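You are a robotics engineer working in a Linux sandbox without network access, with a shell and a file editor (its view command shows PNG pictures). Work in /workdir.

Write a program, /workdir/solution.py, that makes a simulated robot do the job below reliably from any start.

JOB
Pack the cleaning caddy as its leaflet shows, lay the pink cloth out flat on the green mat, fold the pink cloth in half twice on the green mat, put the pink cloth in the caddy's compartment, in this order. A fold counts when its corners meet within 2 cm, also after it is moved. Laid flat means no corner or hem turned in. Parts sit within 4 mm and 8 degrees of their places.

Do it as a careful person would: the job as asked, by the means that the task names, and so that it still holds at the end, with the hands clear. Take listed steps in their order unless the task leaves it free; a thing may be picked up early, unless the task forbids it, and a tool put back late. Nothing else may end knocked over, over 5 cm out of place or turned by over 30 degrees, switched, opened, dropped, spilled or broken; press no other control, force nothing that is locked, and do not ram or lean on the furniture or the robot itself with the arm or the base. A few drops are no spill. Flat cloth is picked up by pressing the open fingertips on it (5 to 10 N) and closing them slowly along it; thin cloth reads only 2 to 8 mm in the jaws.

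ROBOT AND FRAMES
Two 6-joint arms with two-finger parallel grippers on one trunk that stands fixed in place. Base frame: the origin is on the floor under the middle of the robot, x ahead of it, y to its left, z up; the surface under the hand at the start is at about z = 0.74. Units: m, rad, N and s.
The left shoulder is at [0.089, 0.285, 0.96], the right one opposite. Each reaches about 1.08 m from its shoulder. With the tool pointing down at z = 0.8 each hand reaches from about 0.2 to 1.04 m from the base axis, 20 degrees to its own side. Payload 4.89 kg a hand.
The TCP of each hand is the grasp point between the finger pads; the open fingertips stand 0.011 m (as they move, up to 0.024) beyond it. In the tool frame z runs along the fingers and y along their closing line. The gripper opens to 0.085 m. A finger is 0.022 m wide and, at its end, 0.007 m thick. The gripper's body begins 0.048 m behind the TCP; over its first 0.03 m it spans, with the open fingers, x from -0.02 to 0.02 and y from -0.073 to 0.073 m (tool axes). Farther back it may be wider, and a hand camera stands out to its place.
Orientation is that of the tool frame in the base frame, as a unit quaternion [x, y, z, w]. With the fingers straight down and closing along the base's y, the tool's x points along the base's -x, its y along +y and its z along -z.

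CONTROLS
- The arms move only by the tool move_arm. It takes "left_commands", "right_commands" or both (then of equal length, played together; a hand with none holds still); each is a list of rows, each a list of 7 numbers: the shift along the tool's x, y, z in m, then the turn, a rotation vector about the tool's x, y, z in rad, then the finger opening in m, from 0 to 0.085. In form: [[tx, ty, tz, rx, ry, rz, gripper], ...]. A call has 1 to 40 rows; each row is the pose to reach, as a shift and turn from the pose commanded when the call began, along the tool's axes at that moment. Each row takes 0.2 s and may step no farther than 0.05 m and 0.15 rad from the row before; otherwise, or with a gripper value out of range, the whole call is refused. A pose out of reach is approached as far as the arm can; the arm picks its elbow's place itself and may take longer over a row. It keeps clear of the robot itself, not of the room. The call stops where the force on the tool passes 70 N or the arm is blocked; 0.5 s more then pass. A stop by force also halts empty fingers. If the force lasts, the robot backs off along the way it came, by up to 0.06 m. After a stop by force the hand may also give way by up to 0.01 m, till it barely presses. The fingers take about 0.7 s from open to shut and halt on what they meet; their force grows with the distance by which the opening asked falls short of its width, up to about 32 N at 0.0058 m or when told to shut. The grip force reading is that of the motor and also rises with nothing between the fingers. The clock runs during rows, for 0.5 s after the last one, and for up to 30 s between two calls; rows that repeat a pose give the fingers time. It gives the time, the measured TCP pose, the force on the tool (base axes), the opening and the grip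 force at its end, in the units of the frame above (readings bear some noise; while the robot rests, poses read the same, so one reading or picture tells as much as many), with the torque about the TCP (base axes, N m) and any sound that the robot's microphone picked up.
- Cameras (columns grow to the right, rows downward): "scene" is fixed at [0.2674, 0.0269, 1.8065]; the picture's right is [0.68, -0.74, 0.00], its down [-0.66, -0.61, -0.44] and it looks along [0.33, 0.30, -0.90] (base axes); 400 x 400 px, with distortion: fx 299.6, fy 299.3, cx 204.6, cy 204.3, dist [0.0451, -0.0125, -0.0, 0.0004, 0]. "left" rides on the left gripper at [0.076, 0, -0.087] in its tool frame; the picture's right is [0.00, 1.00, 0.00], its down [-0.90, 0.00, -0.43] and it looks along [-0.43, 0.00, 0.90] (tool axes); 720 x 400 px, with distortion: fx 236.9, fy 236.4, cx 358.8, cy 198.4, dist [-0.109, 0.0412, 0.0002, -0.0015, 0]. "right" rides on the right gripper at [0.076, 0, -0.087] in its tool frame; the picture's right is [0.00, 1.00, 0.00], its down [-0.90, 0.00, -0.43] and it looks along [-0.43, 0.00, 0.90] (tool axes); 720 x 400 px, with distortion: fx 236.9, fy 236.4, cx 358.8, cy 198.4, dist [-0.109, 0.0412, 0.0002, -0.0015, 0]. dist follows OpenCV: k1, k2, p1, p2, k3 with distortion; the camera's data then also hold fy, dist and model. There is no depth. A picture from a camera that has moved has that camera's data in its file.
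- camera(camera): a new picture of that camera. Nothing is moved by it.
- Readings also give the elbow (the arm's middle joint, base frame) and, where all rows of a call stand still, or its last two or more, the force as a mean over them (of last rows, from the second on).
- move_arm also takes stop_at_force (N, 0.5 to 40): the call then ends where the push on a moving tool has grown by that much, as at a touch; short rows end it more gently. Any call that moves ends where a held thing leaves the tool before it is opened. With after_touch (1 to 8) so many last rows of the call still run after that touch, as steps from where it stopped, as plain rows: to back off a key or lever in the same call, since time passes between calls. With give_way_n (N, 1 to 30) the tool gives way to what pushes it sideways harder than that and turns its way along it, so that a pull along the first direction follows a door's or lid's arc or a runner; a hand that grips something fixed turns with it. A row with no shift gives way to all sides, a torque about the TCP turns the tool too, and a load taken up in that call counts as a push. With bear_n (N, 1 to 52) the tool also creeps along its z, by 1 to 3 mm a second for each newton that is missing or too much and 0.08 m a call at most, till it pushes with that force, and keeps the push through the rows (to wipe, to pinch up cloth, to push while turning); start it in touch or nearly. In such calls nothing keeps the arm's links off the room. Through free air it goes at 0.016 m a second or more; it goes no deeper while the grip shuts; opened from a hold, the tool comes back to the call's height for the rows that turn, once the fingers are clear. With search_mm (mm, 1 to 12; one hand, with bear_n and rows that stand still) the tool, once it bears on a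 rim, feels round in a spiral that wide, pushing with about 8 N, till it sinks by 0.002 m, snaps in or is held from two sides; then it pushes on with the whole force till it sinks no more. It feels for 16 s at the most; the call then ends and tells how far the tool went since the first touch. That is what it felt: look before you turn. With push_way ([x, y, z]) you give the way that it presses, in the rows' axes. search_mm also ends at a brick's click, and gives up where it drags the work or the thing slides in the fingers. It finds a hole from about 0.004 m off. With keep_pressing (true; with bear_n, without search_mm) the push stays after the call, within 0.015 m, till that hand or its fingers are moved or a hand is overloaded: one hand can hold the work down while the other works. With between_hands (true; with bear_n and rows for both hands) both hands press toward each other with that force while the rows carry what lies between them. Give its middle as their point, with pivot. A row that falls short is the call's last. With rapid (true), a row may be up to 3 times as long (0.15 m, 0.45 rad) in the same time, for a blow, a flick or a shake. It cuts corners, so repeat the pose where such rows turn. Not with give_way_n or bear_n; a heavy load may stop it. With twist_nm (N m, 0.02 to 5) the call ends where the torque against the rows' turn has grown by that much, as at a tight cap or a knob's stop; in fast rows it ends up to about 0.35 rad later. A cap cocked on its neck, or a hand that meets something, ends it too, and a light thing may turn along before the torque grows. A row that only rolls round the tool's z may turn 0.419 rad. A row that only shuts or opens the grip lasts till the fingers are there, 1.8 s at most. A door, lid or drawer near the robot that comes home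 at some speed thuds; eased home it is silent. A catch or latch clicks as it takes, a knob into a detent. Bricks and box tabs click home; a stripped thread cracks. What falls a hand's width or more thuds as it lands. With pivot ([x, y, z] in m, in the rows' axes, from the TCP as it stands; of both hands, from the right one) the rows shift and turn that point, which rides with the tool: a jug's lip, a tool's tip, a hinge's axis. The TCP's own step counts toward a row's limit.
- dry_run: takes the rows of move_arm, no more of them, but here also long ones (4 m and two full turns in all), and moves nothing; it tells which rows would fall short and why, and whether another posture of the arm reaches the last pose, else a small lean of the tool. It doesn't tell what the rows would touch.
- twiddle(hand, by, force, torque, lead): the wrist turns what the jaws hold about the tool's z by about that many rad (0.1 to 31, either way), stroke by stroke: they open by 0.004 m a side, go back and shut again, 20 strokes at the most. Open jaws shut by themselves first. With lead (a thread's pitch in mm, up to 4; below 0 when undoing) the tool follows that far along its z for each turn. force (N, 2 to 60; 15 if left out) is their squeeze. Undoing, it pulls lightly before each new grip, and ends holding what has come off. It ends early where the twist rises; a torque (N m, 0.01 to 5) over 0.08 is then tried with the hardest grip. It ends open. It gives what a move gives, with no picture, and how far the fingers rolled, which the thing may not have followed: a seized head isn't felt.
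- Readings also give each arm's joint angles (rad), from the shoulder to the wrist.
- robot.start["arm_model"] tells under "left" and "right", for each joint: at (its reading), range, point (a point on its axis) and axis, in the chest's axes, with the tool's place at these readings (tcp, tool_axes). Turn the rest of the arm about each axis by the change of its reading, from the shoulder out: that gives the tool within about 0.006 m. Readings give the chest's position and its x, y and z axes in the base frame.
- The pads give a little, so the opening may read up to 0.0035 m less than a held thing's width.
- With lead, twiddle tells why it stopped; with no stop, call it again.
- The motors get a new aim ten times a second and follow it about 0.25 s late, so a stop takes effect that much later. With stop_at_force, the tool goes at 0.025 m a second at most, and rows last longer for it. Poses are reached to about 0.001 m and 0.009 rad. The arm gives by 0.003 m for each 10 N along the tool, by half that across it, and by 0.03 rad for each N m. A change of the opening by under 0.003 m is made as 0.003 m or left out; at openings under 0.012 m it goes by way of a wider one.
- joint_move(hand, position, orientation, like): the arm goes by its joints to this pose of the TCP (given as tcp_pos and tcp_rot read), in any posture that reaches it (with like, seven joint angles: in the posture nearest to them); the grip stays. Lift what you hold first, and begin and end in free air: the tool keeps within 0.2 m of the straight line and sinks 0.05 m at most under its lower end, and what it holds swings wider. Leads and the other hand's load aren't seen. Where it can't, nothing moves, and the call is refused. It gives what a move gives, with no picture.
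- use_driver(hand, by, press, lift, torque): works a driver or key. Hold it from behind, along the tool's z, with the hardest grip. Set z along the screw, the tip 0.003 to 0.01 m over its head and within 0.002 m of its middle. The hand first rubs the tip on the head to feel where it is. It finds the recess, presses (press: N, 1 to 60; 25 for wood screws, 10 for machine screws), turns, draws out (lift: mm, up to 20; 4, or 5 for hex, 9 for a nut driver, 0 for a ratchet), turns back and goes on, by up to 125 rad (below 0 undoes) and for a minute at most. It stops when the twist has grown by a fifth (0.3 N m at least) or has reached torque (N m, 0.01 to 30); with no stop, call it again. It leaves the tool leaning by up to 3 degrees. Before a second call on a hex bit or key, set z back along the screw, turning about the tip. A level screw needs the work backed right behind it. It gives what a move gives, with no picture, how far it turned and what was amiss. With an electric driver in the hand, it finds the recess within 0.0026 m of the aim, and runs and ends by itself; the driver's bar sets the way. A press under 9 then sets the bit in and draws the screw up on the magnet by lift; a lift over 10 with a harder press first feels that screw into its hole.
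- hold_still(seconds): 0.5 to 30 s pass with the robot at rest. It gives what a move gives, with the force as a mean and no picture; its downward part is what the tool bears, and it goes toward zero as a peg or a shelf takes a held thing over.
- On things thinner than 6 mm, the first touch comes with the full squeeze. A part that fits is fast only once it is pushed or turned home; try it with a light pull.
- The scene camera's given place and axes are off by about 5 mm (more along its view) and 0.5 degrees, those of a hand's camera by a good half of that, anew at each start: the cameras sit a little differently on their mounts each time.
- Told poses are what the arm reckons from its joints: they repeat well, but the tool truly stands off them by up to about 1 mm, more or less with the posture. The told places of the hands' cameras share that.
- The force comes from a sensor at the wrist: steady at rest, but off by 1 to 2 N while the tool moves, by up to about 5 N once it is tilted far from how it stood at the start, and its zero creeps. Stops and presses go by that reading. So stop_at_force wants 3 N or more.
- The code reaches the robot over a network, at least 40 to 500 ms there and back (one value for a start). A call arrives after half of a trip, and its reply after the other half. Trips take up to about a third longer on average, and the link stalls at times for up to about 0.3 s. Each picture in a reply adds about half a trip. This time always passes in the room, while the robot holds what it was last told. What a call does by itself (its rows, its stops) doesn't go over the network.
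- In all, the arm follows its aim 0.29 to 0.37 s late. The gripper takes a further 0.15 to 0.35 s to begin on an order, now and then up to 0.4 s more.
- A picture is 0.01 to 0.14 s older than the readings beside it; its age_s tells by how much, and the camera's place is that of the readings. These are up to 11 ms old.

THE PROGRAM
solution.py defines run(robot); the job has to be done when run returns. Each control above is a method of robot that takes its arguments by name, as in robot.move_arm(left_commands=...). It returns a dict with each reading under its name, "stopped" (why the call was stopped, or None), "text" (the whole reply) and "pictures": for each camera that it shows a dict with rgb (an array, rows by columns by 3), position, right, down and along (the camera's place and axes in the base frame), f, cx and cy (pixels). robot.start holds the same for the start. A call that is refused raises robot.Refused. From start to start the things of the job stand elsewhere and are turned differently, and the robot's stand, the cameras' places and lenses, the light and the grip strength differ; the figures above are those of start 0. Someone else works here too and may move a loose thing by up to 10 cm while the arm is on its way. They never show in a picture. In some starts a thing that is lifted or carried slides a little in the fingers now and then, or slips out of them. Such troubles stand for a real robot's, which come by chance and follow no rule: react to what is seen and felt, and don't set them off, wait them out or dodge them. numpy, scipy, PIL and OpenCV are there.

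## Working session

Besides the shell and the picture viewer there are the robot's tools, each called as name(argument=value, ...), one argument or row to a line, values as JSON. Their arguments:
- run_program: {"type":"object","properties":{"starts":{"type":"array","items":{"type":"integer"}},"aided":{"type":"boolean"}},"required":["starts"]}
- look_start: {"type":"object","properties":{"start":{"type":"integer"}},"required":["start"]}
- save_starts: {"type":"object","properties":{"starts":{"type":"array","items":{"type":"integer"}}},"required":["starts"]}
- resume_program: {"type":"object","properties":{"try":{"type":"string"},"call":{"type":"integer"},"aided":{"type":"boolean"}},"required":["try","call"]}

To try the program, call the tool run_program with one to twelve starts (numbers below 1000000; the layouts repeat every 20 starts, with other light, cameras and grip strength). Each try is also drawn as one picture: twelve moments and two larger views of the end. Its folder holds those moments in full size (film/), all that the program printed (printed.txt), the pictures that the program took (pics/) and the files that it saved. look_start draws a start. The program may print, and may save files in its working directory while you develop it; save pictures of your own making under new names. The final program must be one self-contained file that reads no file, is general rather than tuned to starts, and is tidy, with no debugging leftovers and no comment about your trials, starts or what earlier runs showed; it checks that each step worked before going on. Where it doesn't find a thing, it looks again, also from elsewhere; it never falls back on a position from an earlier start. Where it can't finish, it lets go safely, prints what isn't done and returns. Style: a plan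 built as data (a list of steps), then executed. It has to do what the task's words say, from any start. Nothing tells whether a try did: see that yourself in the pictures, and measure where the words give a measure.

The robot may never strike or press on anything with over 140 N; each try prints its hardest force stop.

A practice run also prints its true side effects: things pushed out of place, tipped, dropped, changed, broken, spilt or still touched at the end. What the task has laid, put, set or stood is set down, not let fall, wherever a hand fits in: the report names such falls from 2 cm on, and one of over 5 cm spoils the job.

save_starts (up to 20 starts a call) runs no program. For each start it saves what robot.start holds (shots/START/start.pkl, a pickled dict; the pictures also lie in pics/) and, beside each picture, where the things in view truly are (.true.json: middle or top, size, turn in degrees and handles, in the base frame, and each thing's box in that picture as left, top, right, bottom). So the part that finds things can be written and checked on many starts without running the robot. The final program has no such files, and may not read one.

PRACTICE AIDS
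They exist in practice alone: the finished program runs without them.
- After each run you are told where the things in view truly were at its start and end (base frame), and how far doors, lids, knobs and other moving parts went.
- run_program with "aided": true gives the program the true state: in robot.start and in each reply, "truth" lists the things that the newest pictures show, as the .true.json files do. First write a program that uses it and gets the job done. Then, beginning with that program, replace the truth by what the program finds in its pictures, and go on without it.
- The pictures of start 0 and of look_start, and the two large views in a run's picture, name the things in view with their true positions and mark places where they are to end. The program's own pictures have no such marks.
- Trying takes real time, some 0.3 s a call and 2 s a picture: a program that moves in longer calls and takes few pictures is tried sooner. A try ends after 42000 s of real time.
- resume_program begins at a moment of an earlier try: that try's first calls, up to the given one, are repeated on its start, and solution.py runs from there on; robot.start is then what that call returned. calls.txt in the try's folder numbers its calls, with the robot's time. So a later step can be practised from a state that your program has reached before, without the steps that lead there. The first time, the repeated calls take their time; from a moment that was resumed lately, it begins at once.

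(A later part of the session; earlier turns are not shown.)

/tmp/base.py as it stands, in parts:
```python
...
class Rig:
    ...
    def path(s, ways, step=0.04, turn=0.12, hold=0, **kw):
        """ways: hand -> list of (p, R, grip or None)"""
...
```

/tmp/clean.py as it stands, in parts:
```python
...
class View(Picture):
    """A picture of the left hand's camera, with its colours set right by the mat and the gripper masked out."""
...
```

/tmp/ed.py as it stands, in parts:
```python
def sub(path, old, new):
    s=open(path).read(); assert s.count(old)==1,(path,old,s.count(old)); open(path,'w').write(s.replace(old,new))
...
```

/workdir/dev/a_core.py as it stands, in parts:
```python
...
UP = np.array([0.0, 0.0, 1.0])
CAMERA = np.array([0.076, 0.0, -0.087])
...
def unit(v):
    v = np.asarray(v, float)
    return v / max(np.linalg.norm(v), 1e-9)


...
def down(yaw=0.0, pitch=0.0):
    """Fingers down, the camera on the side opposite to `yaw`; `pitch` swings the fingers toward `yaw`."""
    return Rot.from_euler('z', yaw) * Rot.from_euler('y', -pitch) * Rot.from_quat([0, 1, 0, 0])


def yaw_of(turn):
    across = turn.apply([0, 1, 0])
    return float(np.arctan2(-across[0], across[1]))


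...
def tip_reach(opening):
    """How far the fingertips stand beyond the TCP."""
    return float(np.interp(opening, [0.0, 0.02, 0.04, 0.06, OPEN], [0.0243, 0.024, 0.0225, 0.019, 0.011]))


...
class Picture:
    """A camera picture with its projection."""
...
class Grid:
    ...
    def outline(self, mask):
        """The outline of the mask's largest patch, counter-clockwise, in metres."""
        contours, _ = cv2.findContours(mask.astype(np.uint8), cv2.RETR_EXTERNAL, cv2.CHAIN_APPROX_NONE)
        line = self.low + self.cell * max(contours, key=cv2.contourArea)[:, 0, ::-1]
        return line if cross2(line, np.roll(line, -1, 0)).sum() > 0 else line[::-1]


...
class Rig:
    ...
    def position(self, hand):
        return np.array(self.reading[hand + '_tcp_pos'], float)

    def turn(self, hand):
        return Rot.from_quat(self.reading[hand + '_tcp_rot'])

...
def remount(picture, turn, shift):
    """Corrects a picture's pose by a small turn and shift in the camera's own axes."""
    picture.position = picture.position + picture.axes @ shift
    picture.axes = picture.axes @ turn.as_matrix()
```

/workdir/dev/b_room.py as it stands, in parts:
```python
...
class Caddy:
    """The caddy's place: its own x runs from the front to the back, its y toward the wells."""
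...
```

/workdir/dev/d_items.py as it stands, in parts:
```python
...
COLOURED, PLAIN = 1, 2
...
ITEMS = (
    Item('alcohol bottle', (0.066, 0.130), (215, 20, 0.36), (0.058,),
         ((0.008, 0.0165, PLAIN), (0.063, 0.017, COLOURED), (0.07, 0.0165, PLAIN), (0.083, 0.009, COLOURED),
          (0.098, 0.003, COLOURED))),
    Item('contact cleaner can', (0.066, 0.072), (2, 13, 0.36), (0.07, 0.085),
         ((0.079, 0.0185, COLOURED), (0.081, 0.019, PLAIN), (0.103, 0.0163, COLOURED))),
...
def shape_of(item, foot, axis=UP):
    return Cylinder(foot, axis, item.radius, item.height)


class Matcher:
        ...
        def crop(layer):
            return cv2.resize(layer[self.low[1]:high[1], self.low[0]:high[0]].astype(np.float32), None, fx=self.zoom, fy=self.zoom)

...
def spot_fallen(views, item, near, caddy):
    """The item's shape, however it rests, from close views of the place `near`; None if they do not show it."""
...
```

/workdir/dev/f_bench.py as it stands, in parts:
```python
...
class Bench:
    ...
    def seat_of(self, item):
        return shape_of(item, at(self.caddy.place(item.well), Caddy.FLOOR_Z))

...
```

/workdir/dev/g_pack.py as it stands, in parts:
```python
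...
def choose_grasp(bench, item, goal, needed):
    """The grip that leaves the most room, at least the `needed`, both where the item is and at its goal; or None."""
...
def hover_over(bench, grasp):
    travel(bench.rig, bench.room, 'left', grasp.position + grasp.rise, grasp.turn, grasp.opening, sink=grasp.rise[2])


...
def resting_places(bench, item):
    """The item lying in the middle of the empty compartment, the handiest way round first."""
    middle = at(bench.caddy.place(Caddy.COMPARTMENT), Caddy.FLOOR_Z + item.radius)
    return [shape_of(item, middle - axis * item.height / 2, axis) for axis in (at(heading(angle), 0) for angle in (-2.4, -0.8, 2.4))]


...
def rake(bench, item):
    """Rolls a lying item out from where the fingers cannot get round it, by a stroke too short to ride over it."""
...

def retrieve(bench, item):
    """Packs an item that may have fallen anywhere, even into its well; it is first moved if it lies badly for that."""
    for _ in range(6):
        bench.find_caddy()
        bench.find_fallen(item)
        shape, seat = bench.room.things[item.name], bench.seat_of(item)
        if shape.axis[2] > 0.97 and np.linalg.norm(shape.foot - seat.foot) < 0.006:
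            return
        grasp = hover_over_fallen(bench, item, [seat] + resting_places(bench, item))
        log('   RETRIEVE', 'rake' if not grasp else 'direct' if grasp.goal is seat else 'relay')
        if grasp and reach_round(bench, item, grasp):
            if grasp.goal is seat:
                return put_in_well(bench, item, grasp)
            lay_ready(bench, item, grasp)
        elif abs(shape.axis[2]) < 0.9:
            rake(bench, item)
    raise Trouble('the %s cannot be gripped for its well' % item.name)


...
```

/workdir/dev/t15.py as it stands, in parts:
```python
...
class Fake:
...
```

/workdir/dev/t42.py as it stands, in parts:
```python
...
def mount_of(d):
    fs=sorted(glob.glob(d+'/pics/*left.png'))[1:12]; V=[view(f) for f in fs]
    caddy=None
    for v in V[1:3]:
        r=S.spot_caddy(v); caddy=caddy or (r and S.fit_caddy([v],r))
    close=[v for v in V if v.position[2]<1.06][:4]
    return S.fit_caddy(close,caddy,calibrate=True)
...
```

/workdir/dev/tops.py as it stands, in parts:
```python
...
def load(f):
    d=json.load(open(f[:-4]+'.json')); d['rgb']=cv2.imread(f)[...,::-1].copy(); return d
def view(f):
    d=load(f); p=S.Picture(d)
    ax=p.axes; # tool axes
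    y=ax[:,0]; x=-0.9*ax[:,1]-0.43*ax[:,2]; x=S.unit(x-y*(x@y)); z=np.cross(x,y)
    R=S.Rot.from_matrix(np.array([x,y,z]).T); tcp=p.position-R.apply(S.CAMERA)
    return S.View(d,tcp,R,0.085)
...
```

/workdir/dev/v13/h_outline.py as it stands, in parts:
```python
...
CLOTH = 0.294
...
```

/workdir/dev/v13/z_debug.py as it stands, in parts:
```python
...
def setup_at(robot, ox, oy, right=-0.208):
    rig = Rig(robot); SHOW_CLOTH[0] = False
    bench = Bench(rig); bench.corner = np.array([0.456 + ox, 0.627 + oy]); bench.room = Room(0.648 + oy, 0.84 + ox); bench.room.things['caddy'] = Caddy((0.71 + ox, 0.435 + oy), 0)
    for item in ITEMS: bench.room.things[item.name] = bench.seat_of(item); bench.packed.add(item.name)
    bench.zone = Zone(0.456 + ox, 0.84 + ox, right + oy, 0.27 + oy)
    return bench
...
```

```bash
cd /workdir; diff dev/v13/i_cloth.py dev/i_cloth.py; cat dev/t40.py; sed -n 1,120p dev/d_items.py; grep -n "def find_fallen" -A45 dev/f_bench.py; grep -n "class Caddy" -A48 dev/b_room.py
```

```text
14c14,15
< SMOOTHING = [(0, 0)] * 3 + [(opening, 0) for opening in np.arange(0.012, 0.045, 0.004)] + [(0.044, drawn) for drawn in (0, 0.008, 0.016, 0.024, 0.024)]
---
> SMOOTHING = ([(0, 0)] * 3 + [(opening, 0) for opening in np.arange(0.012, 0.045, 0.004)]
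>              + [(0.044, drawn) for drawn in (0, 0.008, 0.016, 0.024, 0.024)])
123c124,125
<         ways[hand] = [(at(spot.xy - [back, 0], MAT_Z + rise + 0.011 * spot.lean) - spot.turn.apply(UP) * tip_reach(spot.opening), spot.turn, spot.opening)
---
>         fingers = spot.turn.apply(UP) * tip_reach(spot.opening)
>         ways[hand] = [(at(spot.xy - [back, 0], MAT_Z + rise + 0.011 * spot.lean) - fingers, spot.turn, spot.opening)
518d519
<         turned = stubborn and brush in touches and not turned
519a521
>         turned = (stubborn and brush in touches or idle > 1 and outline.area < 0.85 * best) and not turned
import sys; sys.path.insert(0,'/workdir/dev')
import t15; from t15 import *
t15.log=lambda *a: print(*a)
t15.note_lifted=lambda *a: None
import json
from t42 import mount_of
CAD,M=mount_of('/workdir/runs/056_start807')
def pic(f):
    d=json.load(open(f[:-4]+'.json')); d['rgb']=cv2.imread(f)[...,::-1].copy(); p=Picture(d)
    ax=p.axes; y=ax[:,0]; x=-0.9*ax[:,1]-0.43*ax[:,2]; x=unit(x-y*(x@y)); R=Rot.from_matrix(np.array([x,y,np.cross(x,y)]).T)
    v=View(d,p.position-R.apply(CAMERA),R,0.085); remount(v,*M); return v
item=ITEMS[3]
for ids,near in (((110,112,114),(0.6,0.545)),((135,137,139),(0.644,0.547)),((152,154,156),(0.644,0.547)),((399,401,403),(0.644,0.547))):
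    bench=setup_at(Fake([0.5,0.5,0.95]),0.05,0.05); T=bench.room.things; T['caddy']=Caddy((0.761,0.486),0)
    for it in ITEMS[3:]: del T[it.name]
    T['solder tube']=shape_of(ITEMS[5],(0.549,0.534,0.74)); T['grease pot']=shape_of(ITEMS[4],(0.773,0.217,0.74))
    V=[pic('/workdir/runs/056_start807/pics/%d_left.png'%i) for i in ids]
    t=time.time(); shape=spot_fallen(V,item,np.array(near),bench.caddy)
    print(ids,shape.middle.round(3),shape.axis.round(2),round(time.time()-t,1))
    T[item.name]=shape
    for i,s in enumerate(spot_stands(V,near,T.values())): print('  stand',s.foot.round(3),round(s.radius,4)); T['stand %d'%i]=s
    t=time.time()
    for goal in [bench.seat_of(item)]+resting_places(bench,item):
        g=choose_grasp(bench,item,goal,-0.002); print('  grasp',g and (g.position.round(3),g.turn.apply(UP).round(2),g.end_turn.apply(UP).round(2)),round(time.time()-t,1))
    go=bench.rig.go
    def spy(hand,p,*a,**k): print('   go tip',(np.array(p)+bench.rig.turn(hand).apply(UP)*tip_reach(0)).round(3),bench.rig.turn(hand).apply(UP).round(2),round(yaw_of(bench.rig.turn(hand)),2),k); return go(hand,p,*a,**k)
    bench.rig.go=spy
    try: rake(bench,item)
    except Trouble as e: print(e)


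# ---------------------------------------------------------------- seeing the things to pack

Item = namedtuple('Item', 'name well paint grips bands')
Item.radius = property(lambda item: max(radius for _, radius, _ in item.bands))
Item.height = property(lambda item: item.bands[-1][0])
COLOURED, PLAIN = 1, 2

# As the leaflet shows them: the well's place in the caddy, the colour (hue, spread, least saturation),
# the heights to grip at and the shape (top, radius and look of each band, from the foot up).
ITEMS = (
    Item('alcohol bottle', (0.066, 0.130), (215, 20, 0.36), (0.058,),
         ((0.008, 0.0165, PLAIN), (0.063, 0.017, COLOURED), (0.07, 0.0165, PLAIN), (0.083, 0.009, COLOURED),
          (0.098, 0.003, COLOURED))),
    Item('contact cleaner can', (0.066, 0.072), (2, 13, 0.36), (0.07, 0.085),
         ((0.079, 0.0185, COLOURED), (0.081, 0.019, PLAIN), (0.103, 0.0163, COLOURED))),
    Item('swab tube', (0.0, 0.130), (126, 12, 0.26), (0.065, 0.08),
         ((0.005, 0.014, PLAIN), (0.073, 0.0147, COLOURED), (0.079, 0.015, PLAIN), (0.089, 0.016, COLOURED))),
    Item('flux pen', (0.0, 0.072), (50, 13, 0.36), (0.075, 0.1),
         ((0.011, 0.0085, PLAIN), (0.091, 0.0085, COLOURED), (0.118, 0.006, PLAIN))),
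    Item('grease pot', (-0.066, 0.130), (268, 22, 0.2), (0.055,),
         ((0.004, 0.0205, PLAIN), (0.033, 0.0205, COLOURED), (0.039, 0.0205, PLAIN), (0.049, 0.022, COLOURED))),
    Item('solder tube', (-0.066, 0.072), (26, 11, 0.36), (0.065, 0.08),
         ((0.005, 0.0105, PLAIN), (0.071, 0.011, COLOURED), (0.077, 0.011, PLAIN), (0.086, 0.0115, COLOURED))),
)


def shape_of(item, foot, axis=UP):
    return Cylinder(foot, axis, item.radius, item.height)


class Matcher:
    """Compares the outline that an item would have in some pose with a view."""

    def __init__(self, view, item, around):
        self.view, self.item = view, item
        paint = view.paint(*item.paint)
        rims = np.concatenate(self.rims(around))
        size = np.array(paint.shape[::-1])
        margin = 0.35 * np.ptp(np.clip(rims, 0, size), axis=0).max() + 8
        self.low = np.clip(rims.min(0) - margin, 0, size - 2).astype(int)
        high = np.clip(rims.max(0) + margin, self.low + 2, size).astype(int)
        self.zoom = int(np.clip(360 / (high - self.low).max(), 1, 6))

        def crop(layer):
            return cv2.resize(layer[self.low[1]:high[1], self.low[0]:high[0]].astype(np.float32), None, fx=self.zoom, fy=self.zoom)

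        mat = (1 - paint) * view.mat()
        other = 1 - paint - mat
        self.clear, self.paint = crop(view.clear), crop(paint * view.clear)
        self.worth = {COLOURED: crop((paint - mat - 0.25 * other) * view.clear),
                      PLAIN: crop((0.4 * other - mat - 0.4 * paint) * view.clear)}

    def rims(self, shape):
        """The pixels of the lower and upper rim of each band."""
        first = unit(np.cross(shape.axis, [0.6, 0.7, 0.3]))
        angles = np.linspace(0, 2 * np.pi, 24, endpoint=False)[:, None]
        ring = np.cos(angles) * first + np.sin(angles) * np.cross(shape.axis, first)
        bottoms = (0,) + tuple(band[0] for band in self.item.bands)
        return self.view.project([np.concatenate([shape.foot + z * shape.axis + radius * ring for z in (bottom, top)])
                                  for bottom, (top, radius, _) in zip(bottoms, self.item.bands)])

    def looks(self, shape):
        """Which band's look each pixel would show, the nearer bands drawn over the farther."""
        drawn = np.zeros(self.clear.shape, np.uint8)
        eye = (self.view.position - shape.foot) @ shape.axis
        for (top, _, look), rim in sorted(zip(self.item.bands, self.rims(shape)), key=lambda pair: -abs(eye - pair[0][0])):
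            corners = np.clip(((rim - self.low + 0.5) * self.zoom - 0.5) * 16, -1e6, 1e6).astype(np.int32)
            cv2.fillConvexPoly(drawn, cv2.convexHull(corners), look, cv2.LINE_8, 4)
        return drawn

    def score(self, shape):
        drawn = self.looks(shape)
        return float(sum(worth[drawn == look].sum() for look, worth in self.worth.items())) / self.zoom ** 2

    def agreement(self, shape):
        """How well the item's colour in the view and in the drawing overlap, from 0 to 1."""
        drawn = self.looks(shape) == COLOURED
        return float(self.paint[drawn].sum() / (self.clear[drawn].sum() + self.paint[~drawn].sum() + 20 * self.zoom ** 2))


def best_pose(views, item, posed, count, step=0.008, finest=0.0003):
    """The shape posed(p) that fits the views best, after its score; p holds `count` lengths that begin at zero."""
    matchers = [Matcher(view, item, posed(np.zeros(count))) for view in views]

    def score(p):
        return sum(matcher.score(posed(p)) for matcher in matchers)

    moves = np.array([move for move in itertools.product((-1, 0, 1), repeat=count) if 0 < np.count_nonzero(move) < 3])
    best, top = np.zeros(count), score(np.zeros(count))
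    for _ in range(40):
        scores = [score(best + step * move) for move in moves]
        if max(scores) > top:
            best, top = best + step * moves[np.argmax(scores)], max(scores)
        elif step > finest:
            step /= 2
        else:
            break
    return top, posed(best)


def agreement(view, item, shape):
    return Matcher(view, item, shape).agreement(shape)


def refit(view, item, shape, step=0.008):
    """How well the item fits the view when standing near this place, and where it stands then."""
    _, fitted = best_pose([view], item, lambda p: shape_of(item, shape.foot + at(p, 0)), 2, step)
    return agreement(view, item, fitted), fitted


def patches_of(view, item):
    """The largest patches of the item's colour: each one's middle pixel, and where on the bench that is, roughly."""
    patches = cv2.morphologyEx((view.paint(*item.paint) * view.clear > 0.6).astype(np.uint8), cv2.MORPH_CLOSE, np.ones((5, 5)))
    _, _, stats, middles = cv2.connectedComponentsWithStats(cv2.morphologyEx(patches, cv2.MORPH_OPEN, np.ones((3, 3))))
    for index in 1 + np.argsort(-stats[1:, cv2.CC_STAT_AREA])[:4]:
        xy = view.on_level(middles[index], MAT_Z + item.height / 2)[0]
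        scale = view.focal[0] / np.linalg.norm(at(xy, MAT_Z + item.height / 2) - view.position)
        if stats[index, cv2.CC_STAT_AREA] > (0.009 * scale) ** 2:
95:    def find_fallen(self, item):
96-        """Notes the pose of an item that may have fallen over, or into the caddy."""
97-        things = self.room.things
98-        for name in [name for name in things if name == item.name or name.startswith('stand')]:
99-            del things[name]
100-        for view in itertools.chain(self.views(self.corner, LOOKOUTS), self.views(self.caddy.middle, CLOSE_VIEWS)):
101-            self.note_items(view, but=item.name)
102-            for near in [xy for _, xy in patches_of(view, item) if self.within_reach(xy)][:2]:
103-                peeks = list(itertools.islice(self.views(near, PEEKS), 3))
104-                shape = spot_fallen(peeks, item, near, self.caddy)
105-                note_fallen(self, item, shape)
106-                if shape:
107-                    things[item.name] = shape
108-                    things.update({'stand %d' % i: stand for i, stand in enumerate(spot_stands(peeks, near, things.values()))})
109-                    return
110-        raise Trouble('the %s is not to be seen' % item.name)
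111-
112-
113-def survey(bench):
114-    """Finds the mat, the caddy and the items, and calibrates the camera on the caddy."""
115-    rig = bench.rig
116-    for shift, pitch in (((0, 0, 0), 0.25), ((-0.04, -0.1, 0.06), 0.15), ((0.06, 0.0, 0.08), 0.05)):
117-        rig.follow({'left': [(np.add(PARKED['left'], shift), down(0, pitch), OPEN)], 'right': [(PARKED['right'], down(), OPEN)]})
118-        view = bench.look()
119-        bounds = mat_bounds(view)
120-        if bounds:
121-            break
122-    else:
123-        raise Trouble('the mat is not to be seen')
124-    bench.corner = np.array(bounds[:2])
125-    bench.room = Room(bounds[1] + 0.021, bounds[2] - 0.03)
126-    bench.note_items(view)
127-    bench.find_caddy()
128-    bench.room.boards_x = max(bench.room.boards_x, bench.caddy.middle[0] + Caddy.HALF[0] + 0.01)
129-    bench.find_items(item.name for item in ITEMS if item.name not in bench.room.things)
130-    fitted = fit_caddy(list(bench.views(bench.caddy.middle, CLOSE_VIEWS)), bench.caddy, calibrate=True)
131-    if not fitted:
132-        raise Trouble('the caddy is not where it was seen')
133-    bench.room.things['caddy'], bench.mount = fitted
19:class Caddy:
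20-    """The caddy's place: its own x runs from the front to the back, its y toward the wells."""
21-
22-    HALF = np.array([0.103, 0.165])
23-    RIM_Z, FOAM_Z, FLOOR_Z = MAT_Z + 0.03, MAT_Z + 0.03, MAT_Z + 0.005
24-    COMPARTMENT, COMPARTMENT_HALF = np.array([0.0, -0.062]), 0.099
25-
26-    def __init__(self, middle, yaw):
27-        self.middle, self.yaw = np.asarray(middle, float), yaw
28-
29-    def place(self, own):
30-        own = np.asarray(own, float)
31-        return self.middle + own[..., :1] * heading(self.yaw) + own[..., 1:2] * heading(self.yaw + np.pi / 2)
32-
33-    def own(self, xy):
34-        return (xy[..., :2] - self.middle) @ np.array([heading(self.yaw), heading(self.yaw + np.pi / 2)]).T
35-
36-    def ground(self, xy):
37-        """The height of what a thing rests on at this place."""
38-        if (np.abs(self.own(xy)) > self.HALF).any():
39-            return MAT_Z
40-        return self.FLOOR_Z if np.abs(self.own(xy) - self.COMPARTMENT).max() < self.COMPARTMENT_HALF else self.RIM_Z
41-
42-    def distance(self, points):
43-        outside = np.concatenate([np.abs(self.own(points)) - self.HALF, points[..., 2:] - self.RIM_Z], -1)
44-        hollow = np.minimum(self.COMPARTMENT_HALF - np.abs(self.own(points) - self.COMPARTMENT).max(-1), points[..., 2] - self.FLOOR_Z + 0.004)
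45-        return np.maximum(np.linalg.norm(np.maximum(outside, 0), axis=-1) + np.minimum(outside.max(-1), 0), hollow)
46-
47-
48-class Room:
49-    """What the arms have to keep clear of."""
50-
51-    def __init__(self, wall_y, boards_x):
52-        self.wall_y, self.boards_x = wall_y, boards_x
53-        self.things = {}
54-
55-    def clearance(self, centres, radii, skip=()):
56-        """The least gap between the balls of each pose and the room."""
57-        x, y, z = np.moveaxis(centres, -1, 0)
58-        gaps = [self.wall_y - 0.012 - y, z - MAT_Z + 0.004,
59-                np.maximum(0.95 * (self.boards_x - x) + 0.3 * (z - MAT_Z), z - MAT_Z - 0.28)]
60-        gaps += [thing.distance(centres) for name, thing in self.things.items() if name not in skip]
61-        return (np.min(gaps, axis=0) - radii).min(-1)
62-
63-
64-def body_balls(rig, hand, positions, turns, opening, load=None):
65-    """The balls of the hand, its load and its arm at these poses, and whether each pose is reached."""
66-    angles, reached = rig.arms[hand].solve(positions, turns)
67-    own, radii = hand_balls(opening)
```

```bash
cd /workdir; python3 - <<'EOF'
import cv2, numpy as np
ims=[cv2.imread('runs/057_start807/pics/%d_left.png'%n) for n in (139,141,143,149,155,159,185,192)]
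rows=[np.hstack(ims[i:i+2]) for i in range(0,8,2)]
cv2.imwrite('my/a.png',np.vstack(rows))
EOF
```

```text
(no output)
```

View /workdir/my/a.png

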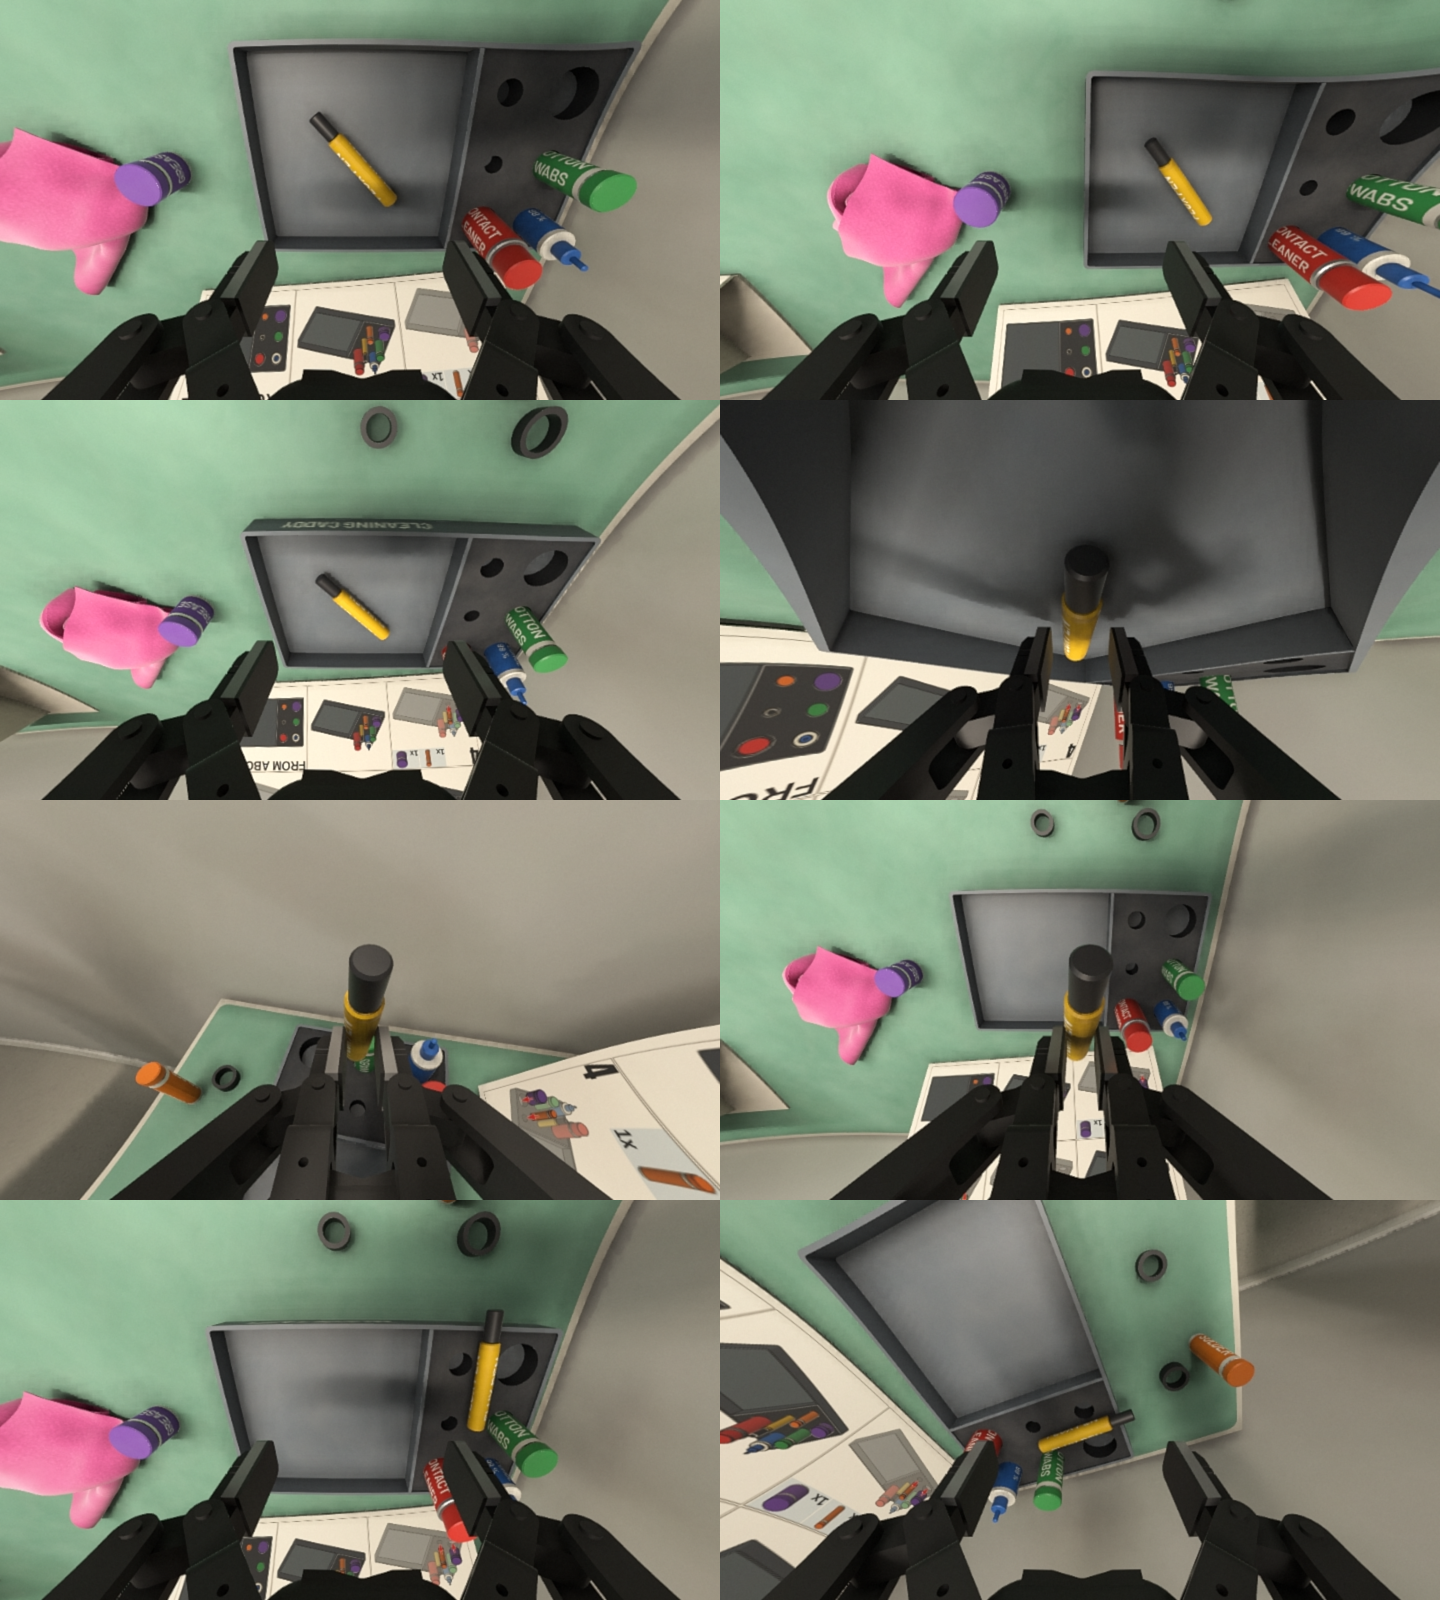

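```bash
cd /workdir; cat > dev/t44.py <<'EOF'
import sys; sys.path.insert(0,'/workdir/dev')
import t15; from t15 import *
t15.log=lambda *a: print(*a)
t15.note_lifted=lambda *a: None
import json
from t42 import mount_of
CAD,M=mount_of('/workdir/runs/056_start807')
def pic(f):
    d=json.load(open(f[:-4]+'.json')); d['rgb']=cv2.imread(f)[...,::-1].copy(); p=Picture(d)
    ax=p.axes; y=ax[:,0]; x=-0.9*ax[:,1]-0.43*ax[:,2]; x=unit(x-y*(x@y)); R=Rot.from_matrix(np.array([x,y,np.cross(x,y)]).T)
    v=View(d,p.position-R.apply(CAMERA),R,0.085); remount(v,*M); return v
pen=ITEMS[3]
bare=pen._replace(bands=((0.091,0.0085,COLOURED),(0.118,0.006,PLAIN)))
for ids,near,true in (((115,117,119),(0.61,0.558),'0.608 0.558 0.749'),((139,141,143),(0.76,0.42),'0.762 0.422 0.754'),((185,188,192),(0.70,0.575),'0.701 0.579 0.776')):
  for item in (pen,bare):
    bench=setup_at(Fake([0.5,0.5,0.95]),0.05,0.05); T=bench.room.things; T['caddy']=Caddy((0.761,0.486),0)
    for it in ITEMS[3:]: del T[it.name]
    T['solder tube']=shape_of(ITEMS[5],(0.549,0.534,0.74)); T['grease pot']=shape_of(ITEMS[4],(0.773,0.217,0.74))
    V=[pic('/workdir/runs/057_start807/pics/%d_left.png'%i) for i in ids]
    t=time.time(); shape=spot_fallen(V,item,np.array(near),bench.caddy)
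    print(ids,shape.middle.round(4),shape.axis.round(2),true,round(time.time()-t,1))
  T[item.name]=shape
  t=time.time()
  for goal in [bench.seat_of(item)]+resting_places(bench,item):
        g=choose_grasp(bench,item,goal,-0.002); print('  grasp',g and (g.position.round(3),g.turn.apply(UP).round(2),g.end_turn.apply(UP).round(2)),round(time.time()-t,1))
        if g:
            try: hover_over(bench,g); print('   reached')
            except NoWay as e: print('   noway',e)
EOF
head -20 dev/t15.py; timeout 550 python3 dev/t44.py; grep -n "def travel" -A50 dev/b_room.py
```

```text
import sys,os; sys.path.insert(0,'/workdir/dev'); os.chdir('/tmp')
from off import *
use('a_core','b_room','c_sight','d_items','f_bench','g_pack','h_outline','i_cloth','j_fold','z_debug')
log=lambda *a: print(*a) if any(k in str(a[0]) for k in ('CHOICE','lanes','leeway','no way')) else None
class Fake:
    def __init__(s,tcp):
        s.start={'arm_model':MODEL,'chest position':[0,0,0.96],'chest axes':np.eye(3),'left_tcp_pos':tcp,'left_tcp_rot':[0,1,0,0],'right_tcp_pos':[0.4369,-0.279,1.06],'right_tcp_rot':[0,1,0,0],'left_grip_width':0.085,'right_grip_width':0.085}; s.n=0; s.truth={}
    def dry_run(s,**kw): return {'text':'every row is in reach'}
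    def move_arm(s,**kw):
        r=dict(s.start); r['stopped']=None
        for h in HANDS:
            if h+'_commands' in kw:
                rows=np.array(kw[h+'_commands']); assert len(rows)<=40
                if kw.get('stop_at_force')==4: rows=rows[:8]; r['stopped']='force'
                d=np.diff(np.r_[np.zeros((1,3)),rows[:,:3]],axis=0); assert np.linalg.norm(d,axis=1).max()<=(0.15 if kw.get('rapid') else 0.05)
                Rr=Rot.from_quat(r[h+'_tcp_rot']); r[h+'_tcp_pos']=np.array(r[h+'_tcp_pos'])+Rr.apply(rows[-1,:3]); r[h+'_tcp_rot']=(Rr*Rot.from_rotvec(rows[-1,3:6])).as_quat(); r[h+'_grip_width']=max(rows[-1,6],0.0035)
        s.start=r; return r
def setup(r):
    rig=Rig(Fake(r['tcp'])); bench=Bench(rig); z=r['zone']; bench.corner=np.array([z['front'],z['left']+0.357]); bench.room=Room(bench.corner[1]+0.021,z['front']+float(os.environ.get('BACK',0.39))); bench.room.things['caddy']=Caddy((z['front']+0.253,z['left']+0.165),0)
    for item in ITEMS: bench.room.things[item.name]=bench.seat_of(item)
   fits [2672, 2647, 2643, 2186, 2183, 2167]
   flat 0.982
   agreements [0.77, 0.71, 0.38]
(115, 117, 119) [0.6086 0.5556 0.7485] [0.42 0.91 0.  ] 0.608 0.558 0.749 5.8
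   fits [3403, 3396, 3410, 2243, 2223, 1620]
   flat 0.995
   agreements [0.88, 0.85, 0.51]
(115, 117, 119) [0.6093 0.5574 0.7485] [0.42 0.91 0.  ] 0.608 0.558 0.749 6.4
  grasp None 1.1
  grasp (array([0.614, 0.567, 0.768]), array([ 0.14,  0.29, -0.95]), array([-0.24, -0.22, -0.95])) 4.7
   reached
  grasp (array([0.614, 0.567, 0.768]), array([ 0.14,  0.29, -0.95]), array([ 0.23, -0.23, -0.95])) 8.4
   reached
  grasp (array([0.614, 0.567, 0.768]), array([ 0.14,  0.29, -0.95]), array([-0.24,  0.22, -0.95])) 12.0
   reached
   fits [3724, 3735, 3735, 3760, 3765, 3771]
   flat 0.902
   agreements [0.86, 0.79, 0.78]
(139, 141, 143) [0.7639 0.4219 0.7567] [-0.71 -0.67 -0.21] 0.762 0.422 0.754 4.9
   fits [3700, 3695, 3694, 3913, 3918, 3913]
   flat 0.992
   agreements [0.89, 0.87, 0.87]
(139, 141, 143) [0.7622 0.4201 0.7535] [-0.76 -0.65  0.  ] 0.762 0.422 0.754 5.2
  grasp (array([0.752, 0.411, 0.771]), array([ 0.58,  0.49, -0.64]), array([ 0.61,  0.22, -0.76])) 1.1
   reached
  grasp (array([0.767, 0.424, 0.773]), array([-0.25, -0.21, -0.95]), array([-0.24, -0.22, -0.95])) 4.9
   reached
  grasp (array([0.767, 0.424, 0.773]), array([-0.25, -0.21, -0.95]), array([ 0.23, -0.23, -0.95])) 9.5
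   reached
  grasp (array([0.767, 0.424, 0.773]), array([-0.25, -0.21, -0.95]), array([-0.24,  0.22, -0.95])) 13.9
   reached
   fits [4718, 4723, 4723, 4784, 4799, 4781]
   flat 0.965
   agreements [0.82, 0.77, 0.8]
(185, 188, 192) [0.704  0.5774 0.7785] [-1.   -0.05  0.  ] 0.701 0.579 0.776 4.2
   fits [5053, 5060, 5059, 5222, 5221, 5222]
   flat 1.002
   agreements [0.89, 0.86, 0.89]
(185, 188, 192) [0.702  0.5772 0.7785] [-1.   -0.06  0.  ] 0.701 0.579 0.776 5.5
  grasp None 1.2
  grasp None 4.9
  grasp None 9.7
  grasp None 13.7
81:def travel(rig, room, hand, position, turn, opening=None, load=None, sink=0.0):
82-    """Takes the hand to a pose by the simplest clear way: level, higher up, farther from the wall, or aslant.
83-
84-    The arm must also be able to `sink` so far from there.
85-    """
86-    here, position = rig.position(hand), np.asarray(position, float)
87-    width = rig.grip[hand] if opening is None else max(opening, rig.grip[hand])
88-    ways, options = [], []
89-    for aside, rise in itertools.product((0, 0.08, 0.16, 0.25), (0, 0.04, 0.09, 0.15)):
90-        level, limit = max(here[2], position[2]) + rise, max(here[1], position[1]) - aside
91-        ways.append([(at(here, level), None), ((here[0], min(here[1], limit), level), None),
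92-                     ((position[0], min(position[1], limit), level), turn), (at(position, level), turn), (position, turn)])
93-    ways += [[(here + rise * UP, None), (here + [-back, 0, rise + back], None), (position, turn)] for rise in (0.04, 0) for back in (0, 0.08)]
94-    for way in ways:
95-        way = [(p, r, opening) for i, (p, r) in enumerate(way)
96-               if i == 2 or np.linalg.norm(np.subtract(p, way[i - 1][0] if i else here)) > 1e-3]
97-        poses = rig.trace({hand: way}, step=0.02)[hand]
98-        gaps = room_for(rig, room, hand, np.array([p for p, _, _ in poses]), Rot.concatenate([r for _, r, _ in poses]), width, load)
99-        options.append((gaps[1:].min() - min(0.012, max(gaps[0], -0.02) - 0.002, max(gaps[-1], -0.012) - 0.002), way))
100-        if options[-1][0] >= 0:
101-            break
102-    margin, way = max(options, key=lambda option: option[0])
103-    if margin < -0.008 or rig.meets_itself(hand, way + [(position - sink * UP, None, None)]):
104-        raise NoWay('no clear way for the %s hand' % hand)
105-    stopped = rig.follow({hand: way})
106-    if stopped:
107-        raise Trouble(stopped)
```

```bash
cd /workdir; python3 - <<'EOF'
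import cv2, numpy as np, glob
a=cv2.imread('runs/057_start807/pics/192_left.png')[60:260,380:600]
b=cv2.imread('runs/057_start807/pics/155_left.png')[200:400,100:320]
c=cv2.imread('runs/057_start807/pics/139_left.png')[80:280,60:280]
fs=sorted(glob.glob('runs/056_start807/pics/*_left.png'),key=lambda f:int(f.split('/')[-1].split('_')[0]))
print([f.split('/')[-1] for f in fs[:12]])
top=cv2.resize(np.hstack([a,b,c]),None,fx=2.18,fy=2.18,interpolation=cv2.INTER_CUBIC)
low=np.hstack([cv2.imread(fs[1]),cv2.imread(fs[3])])
low=low[:,:top.shape[1]]
cv2.imwrite('my/a.png',np.vstack([top,low]))
EOF
```

```text
['000_left.png', '002_left.png', '005_left.png', '007_left.png', '011_left.png', '014_left.png', '018_left.png', '023_left.png', '027_left.png', '033_left.png', '039_left.png', '043_left.png']
```

View /workdir/my/a.png

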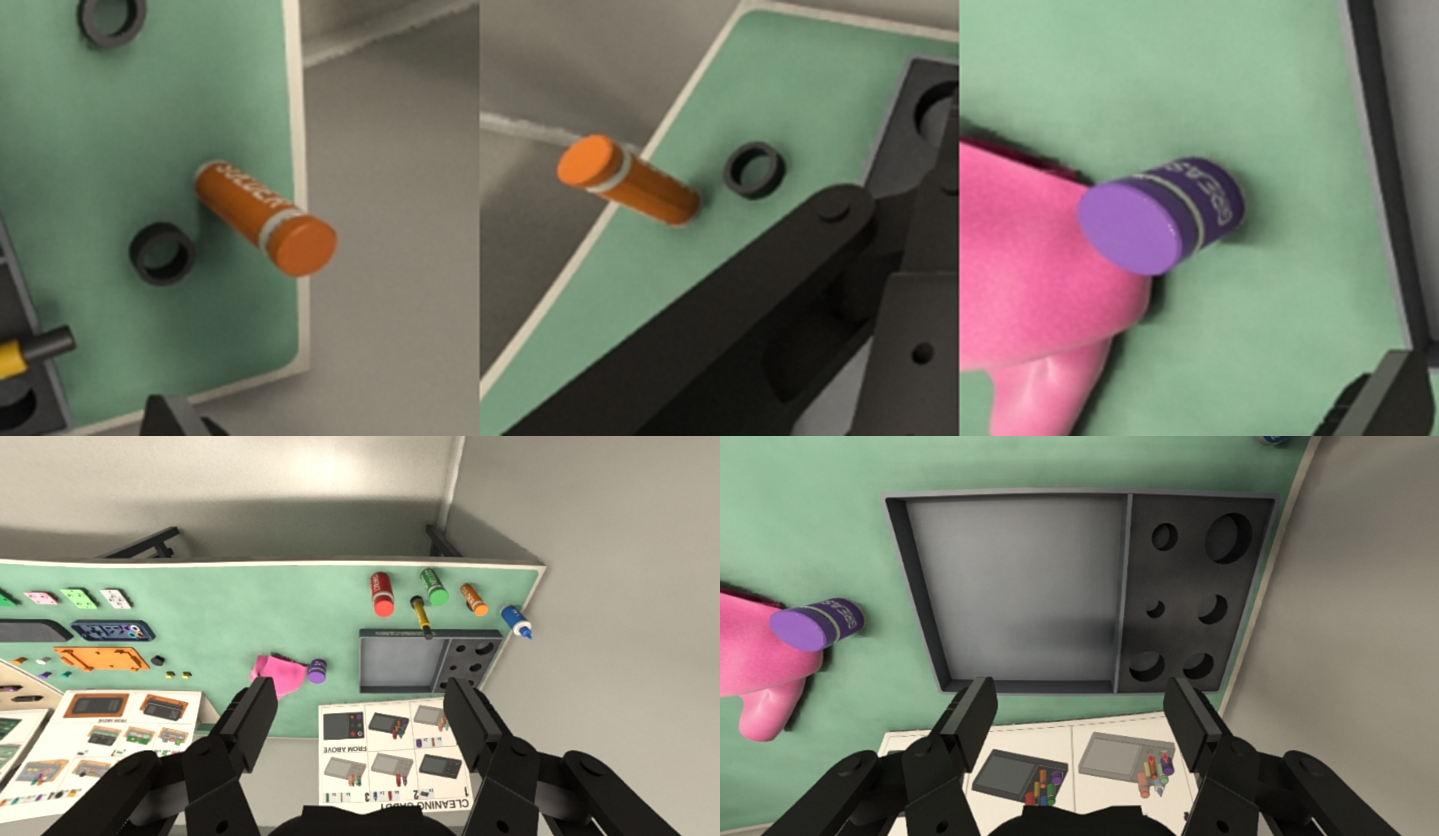

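```bash
cd /workdir; python3 - <<'EOF'
import sys; sys.path.insert(0,'dev')
from ed import sub
p='dev/d_items.py'
sub(p,"COLOURED, PLAIN = 1, 2\n","COLOURED, PLAIN, IN_STAND = 1, 2, 3\n")
sub(p,"((0.011, 0.0085, PLAIN), (0.091, 0.0085, COLOURED)","((0.011, 0.0085, IN_STAND), (0.091, 0.0085, COLOURED)")
sub(p,'''class Matcher:''','''def bare(item):
    """The item as it looks out of its stand."""
    return item._replace(bands=tuple((top, radius, COLOURED if look == IN_STAND else look) for top, radius, look in item.bands))


class Matcher:''')
sub(p,'''        self.worth = {COLOURED: crop((paint - mat - 0.25 * other) * view.clear),
                      PLAIN: crop((0.4 * other - mat - 0.4 * paint) * view.clear)}
''','''        plain = crop((0.4 * other - mat - 0.4 * paint) * view.clear)
        self.worth = {COLOURED: crop((paint - mat - 0.25 * other) * view.clear), PLAIN: plain, IN_STAND: plain}
''')
sub('dev/g_pack.py',"        retrieve(bench, item)\n","        retrieve(bench, bare(item))\n")
sub('dev/i_cloth.py',"turned = (stubborn and brush in touches or idle > 1 and outline.area < 0.85 * best) and not turned","turned = (stubborn and brush in touches or idle > 1 and outline.area < 0.85 * best < 0.85 * CLOTH ** 2) and not turned")
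EOF
grep -n "def meets_itself" -A16 dev/a_core.py; grep -n "def room_for" -A10 dev/b_room.py; grep -n "def views" -A22 dev/f_bench.py; grep -n "PEEKS =" -A3 dev/f_bench.py
cat > dev/t45.py <<'EOF'
import sys; sys.path.insert(0,'/workdir/dev')
import t15; from t15 import *
t15.log=lambda *a: print(*a)
item=bare(ITEMS[3])
for tcp,yaw in (([0.6752,0.4901,0.92],-1.0),([0.6752,0.4901,0.92],0)):
    f=Fake(tcp); f.start['left_tcp_rot']=down(yaw).as_quat()
    bench=setup_at(f,0.05,0.05); T=bench.room.things; T['caddy']=Caddy((0.761,0.486),0)
    for it in ITEMS[3:]: del T[it.name]
    T['solder tube']=shape_of(ITEMS[5],(0.549,0.534,0.74)); T['grease pot']=shape_of(ITEMS[4],(0.773,0.217,0.74))
    ax=unit(np.array([-1,-0.06,0])); T[item.name]=shape_of(item,np.array([0.702,0.577,0.7785])-ax*0.059,ax)
    go=bench.rig.go
    def spy(hand,p,*a,**k): print('   go tip',(np.array(p)+bench.rig.turn(hand).apply(UP)*tip_reach(0)).round(3),bench.rig.turn(hand).apply(UP).round(2),round(yaw_of(bench.rig.turn(hand)),2),k); return go(hand,p,*a,**k)
    bench.rig.go=spy
    try: rake(bench,item)
    except Trouble as e: print(e)
EOF
timeout 300 python3 dev/t45.py; sed -n 160,200p runs/057_start807/calls.txt | tail -5; grep -c dry runs/057_start807/calls.txt; grep dry runs/057_start807/calls.txt | tail -20 | tr '\n' ';'
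```

```text
258:    def meets_itself(self, hand, way):
259-        """Whether the robot reckons that the arm would meet its body along this way; only a leaning tool is at risk."""
260-        (origin, start, _), *poses = self.trace({hand: way})[hand]
261-        if all(turn.apply(UP)[2] < -0.9 for _, turn, _ in poses):
262-            return False
263-        rows = [[*start.inv().apply(p - origin), *(start.inv() * r).as_rotvec(), g] for p, r, g in poses[::-1 - len(poses) // 40][::-1]]
264-        return "robot's body" in self.robot.dry_run(**{hand + '_commands': np.array(rows).tolist()})['text']
265-
266-    def follow(self, ways, step=0.045, spin=0.14, rest=0, **options):
267-        """Leads the hands together through their way points. Returns the reason of a stop, or None."""
268-        poses = {hand: way + way[-1:] * rest for hand, way in self.trace(ways, step, spin).items()}
269-        first, total = 1, len(next(iter(poses.values())))
270-        while first < total:
271-            rows = {}
272-            for hand, way in poses.items():
273-                origin, back = way[first - 1][0], way[first - 1][1].inv()
274-                rows[hand] = np.array([[*back.apply(p - origin), *(back * r).as_rotvec(), g] for p, r, g in way[first:first + 40]])
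75:def room_for(rig, room, hand, positions, turns, opening, load=None, skip=()):
76-    """The clearance at each of these poses; a pose out of reach has none."""
77-    centres, radii, reached = body_balls(rig, hand, positions, turns, opening, load)
78-    return np.where(reached, room.clearance(centres, radii, skip), -1.0)
79-
80-
81-def travel(rig, room, hand, position, turn, opening=None, load=None, sink=0.0):
82-    """Takes the hand to a pose by the simplest clear way: level, higher up, farther from the wall, or aslant.
83-
84-    The arm must also be able to `sink` so far from there.
85-    """
42:    def views(self, origin, lookouts, load=None):
43-        """Yields a view from each of the lookouts that the left hand can get to."""
44-        for shift, z, yaw, pitch in lookouts:
45-            position, turn, opening = at(origin + shift, z), down(yaw, pitch), OPEN if load is None else self.rig.grip['left']
46-            if room_for(self.rig, self.room, 'left', position, turn, opening, load).min() < -0.002:
47-                continue
48-            try:
49-                travel(self.rig, self.room, 'left', position, turn, opening, load)
50-            except NoWay:
51-                continue
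52-            yield self.look()
53-
54-    def within_reach(self, xy):
55-        return self.corner[0] - 0.05 < xy[0] < self.room.boards_x + 0.04 and self.corner[1] - 0.82 < xy[1] < self.corner[1] + 0.04
56-
57-    def note_items(self, view, but=None):
58-        """Notes the loose items that this view shows and returns their names."""
59-        seen = {item.name: spot_item(view, item, self.within_reach) for item in ITEMS if item.name not in self.packed | {but}}
60-        seen = {name: shape for name, shape in seen.items() if shape is not None}
61-        self.room.things.update(seen)
62-        return set(seen)
63-
64-    def hidden(self, view, name):
16:PEEKS = (((0.02, 0.0), 0.9, 0.0, 0.0), ((0.0, -0.11), 0.9, 0.0, 0.0), ((-0.08, 0.0), 0.9, 0.0, 0.25), ((0.0, 0.11), 0.9, 0.0, 0.0),
17-         ((0.0, -0.02), 0.88, -1.57, -0.65), ((-0.03, -0.08), 0.92, 1.2, 0.1), ((-0.07, -0.05), 0.88, -2.1, -0.6),
18-         ((0.03, -0.17), 0.9, 0.0, 0.0), ((-0.12, -0.1), 0.94, 0.5, 0.3), ((-0.08, -0.17), 0.9, 0.0, 0.25))
19-
   RAKE 0.017 0.0175 [ 0.06 -1.    0.  ]
   RAKE 0.014 0.0175 [ 0.06 -1.    0.  ]
   RAKE 0.014 0.0175 [ 0.06 -1.    0.  ]
   RAKE 0.012 0.0131 [ 0.06 -1.    0.  ]
   RAKE 0.01 0.0131 [ 0.06 -1.    0.  ]
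   RAKE 0.01 0.0131 [ 0.06 -1.    0.  ]
   RAKE 0.008 0.0088 [ 0.06 -1.    0.  ]
   RAKE 0.005 0.0088 [ 0.06 -1.    0.  ]
   RAKE 0.005 0.0088 [ 0.06 -1.    0.  ]
   RAKE 0.004 0.0044 [ 0.06 -1.    0.  ]
   RAKE 0.001 0.0044 [ 0.06 -1.    0.  ]
   RAKE 0.001 0.0044 [ 0.06 -1.    0.  ]
   RAKE -0.001 0.0 [ 0.06 -1.    0.  ]
   RAKE -0.003 0.0 [ 0.06 -1.    0.  ]
   RAKE -0.003 0.0 [ 0.06 -1.    0.  ]
no room to get at the flux pen
   RAKE 0.017 0.0175 [ 0.06 -1.    0.  ]
   RAKE 0.014 0.0175 [ 0.06 -1.    0.  ]
   RAKE 0.014 0.0175 [ 0.06 -1.    0.  ]
   RAKE 0.012 0.0131 [ 0.06 -1.    0.  ]
   RAKE 0.01 0.0131 [ 0.06 -1.    0.  ]
   RAKE 0.01 0.0131 [ 0.06 -1.    0.  ]
   RAKE 0.008 0.0088 [ 0.06 -1.    0.  ]
   RAKE 0.005 0.0088 [ 0.06 -1.    0.  ]
   RAKE 0.005 0.0088 [ 0.06 -1.    0.  ]
   RAKE 0.004 0.0044 [ 0.06 -1.    0.  ]
   RAKE 0.001 0.0044 [ 0.06 -1.    0.  ]
   RAKE 0.001 0.0044 [ 0.06 -1.    0.  ]
   RAKE -0.001 0.0 [ 0.06 -1.    0.  ]
   RAKE -0.003 0.0 [ 0.06 -1.    0.  ]
   RAKE -0.003 0.0 [ 0.06 -1.    0.  ]
no room to get at the flux pen
160 304.7 s move_arm
161 304.7 s camera
162 336.2 s move_arm
163 339.2 s move_arm
16
7 8.8 s dry_run;10 13.1 s dry_run;16 25.2 s dry_run;25 42.0 s dry_run;33 54.7 s dry_run;51 86.1 s dry_run;59 97.7 s dry_run;62 100.7 s dry_run;65 106.0 s dry_run;72 121.5 s dry_run;119 219.4 s dry_run;126 231.3 s dry_run;129 238.8 s dry_run;132 244.0 s dry_run;155 292.6 s dry_run;158 297.1 s dry_run;
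```

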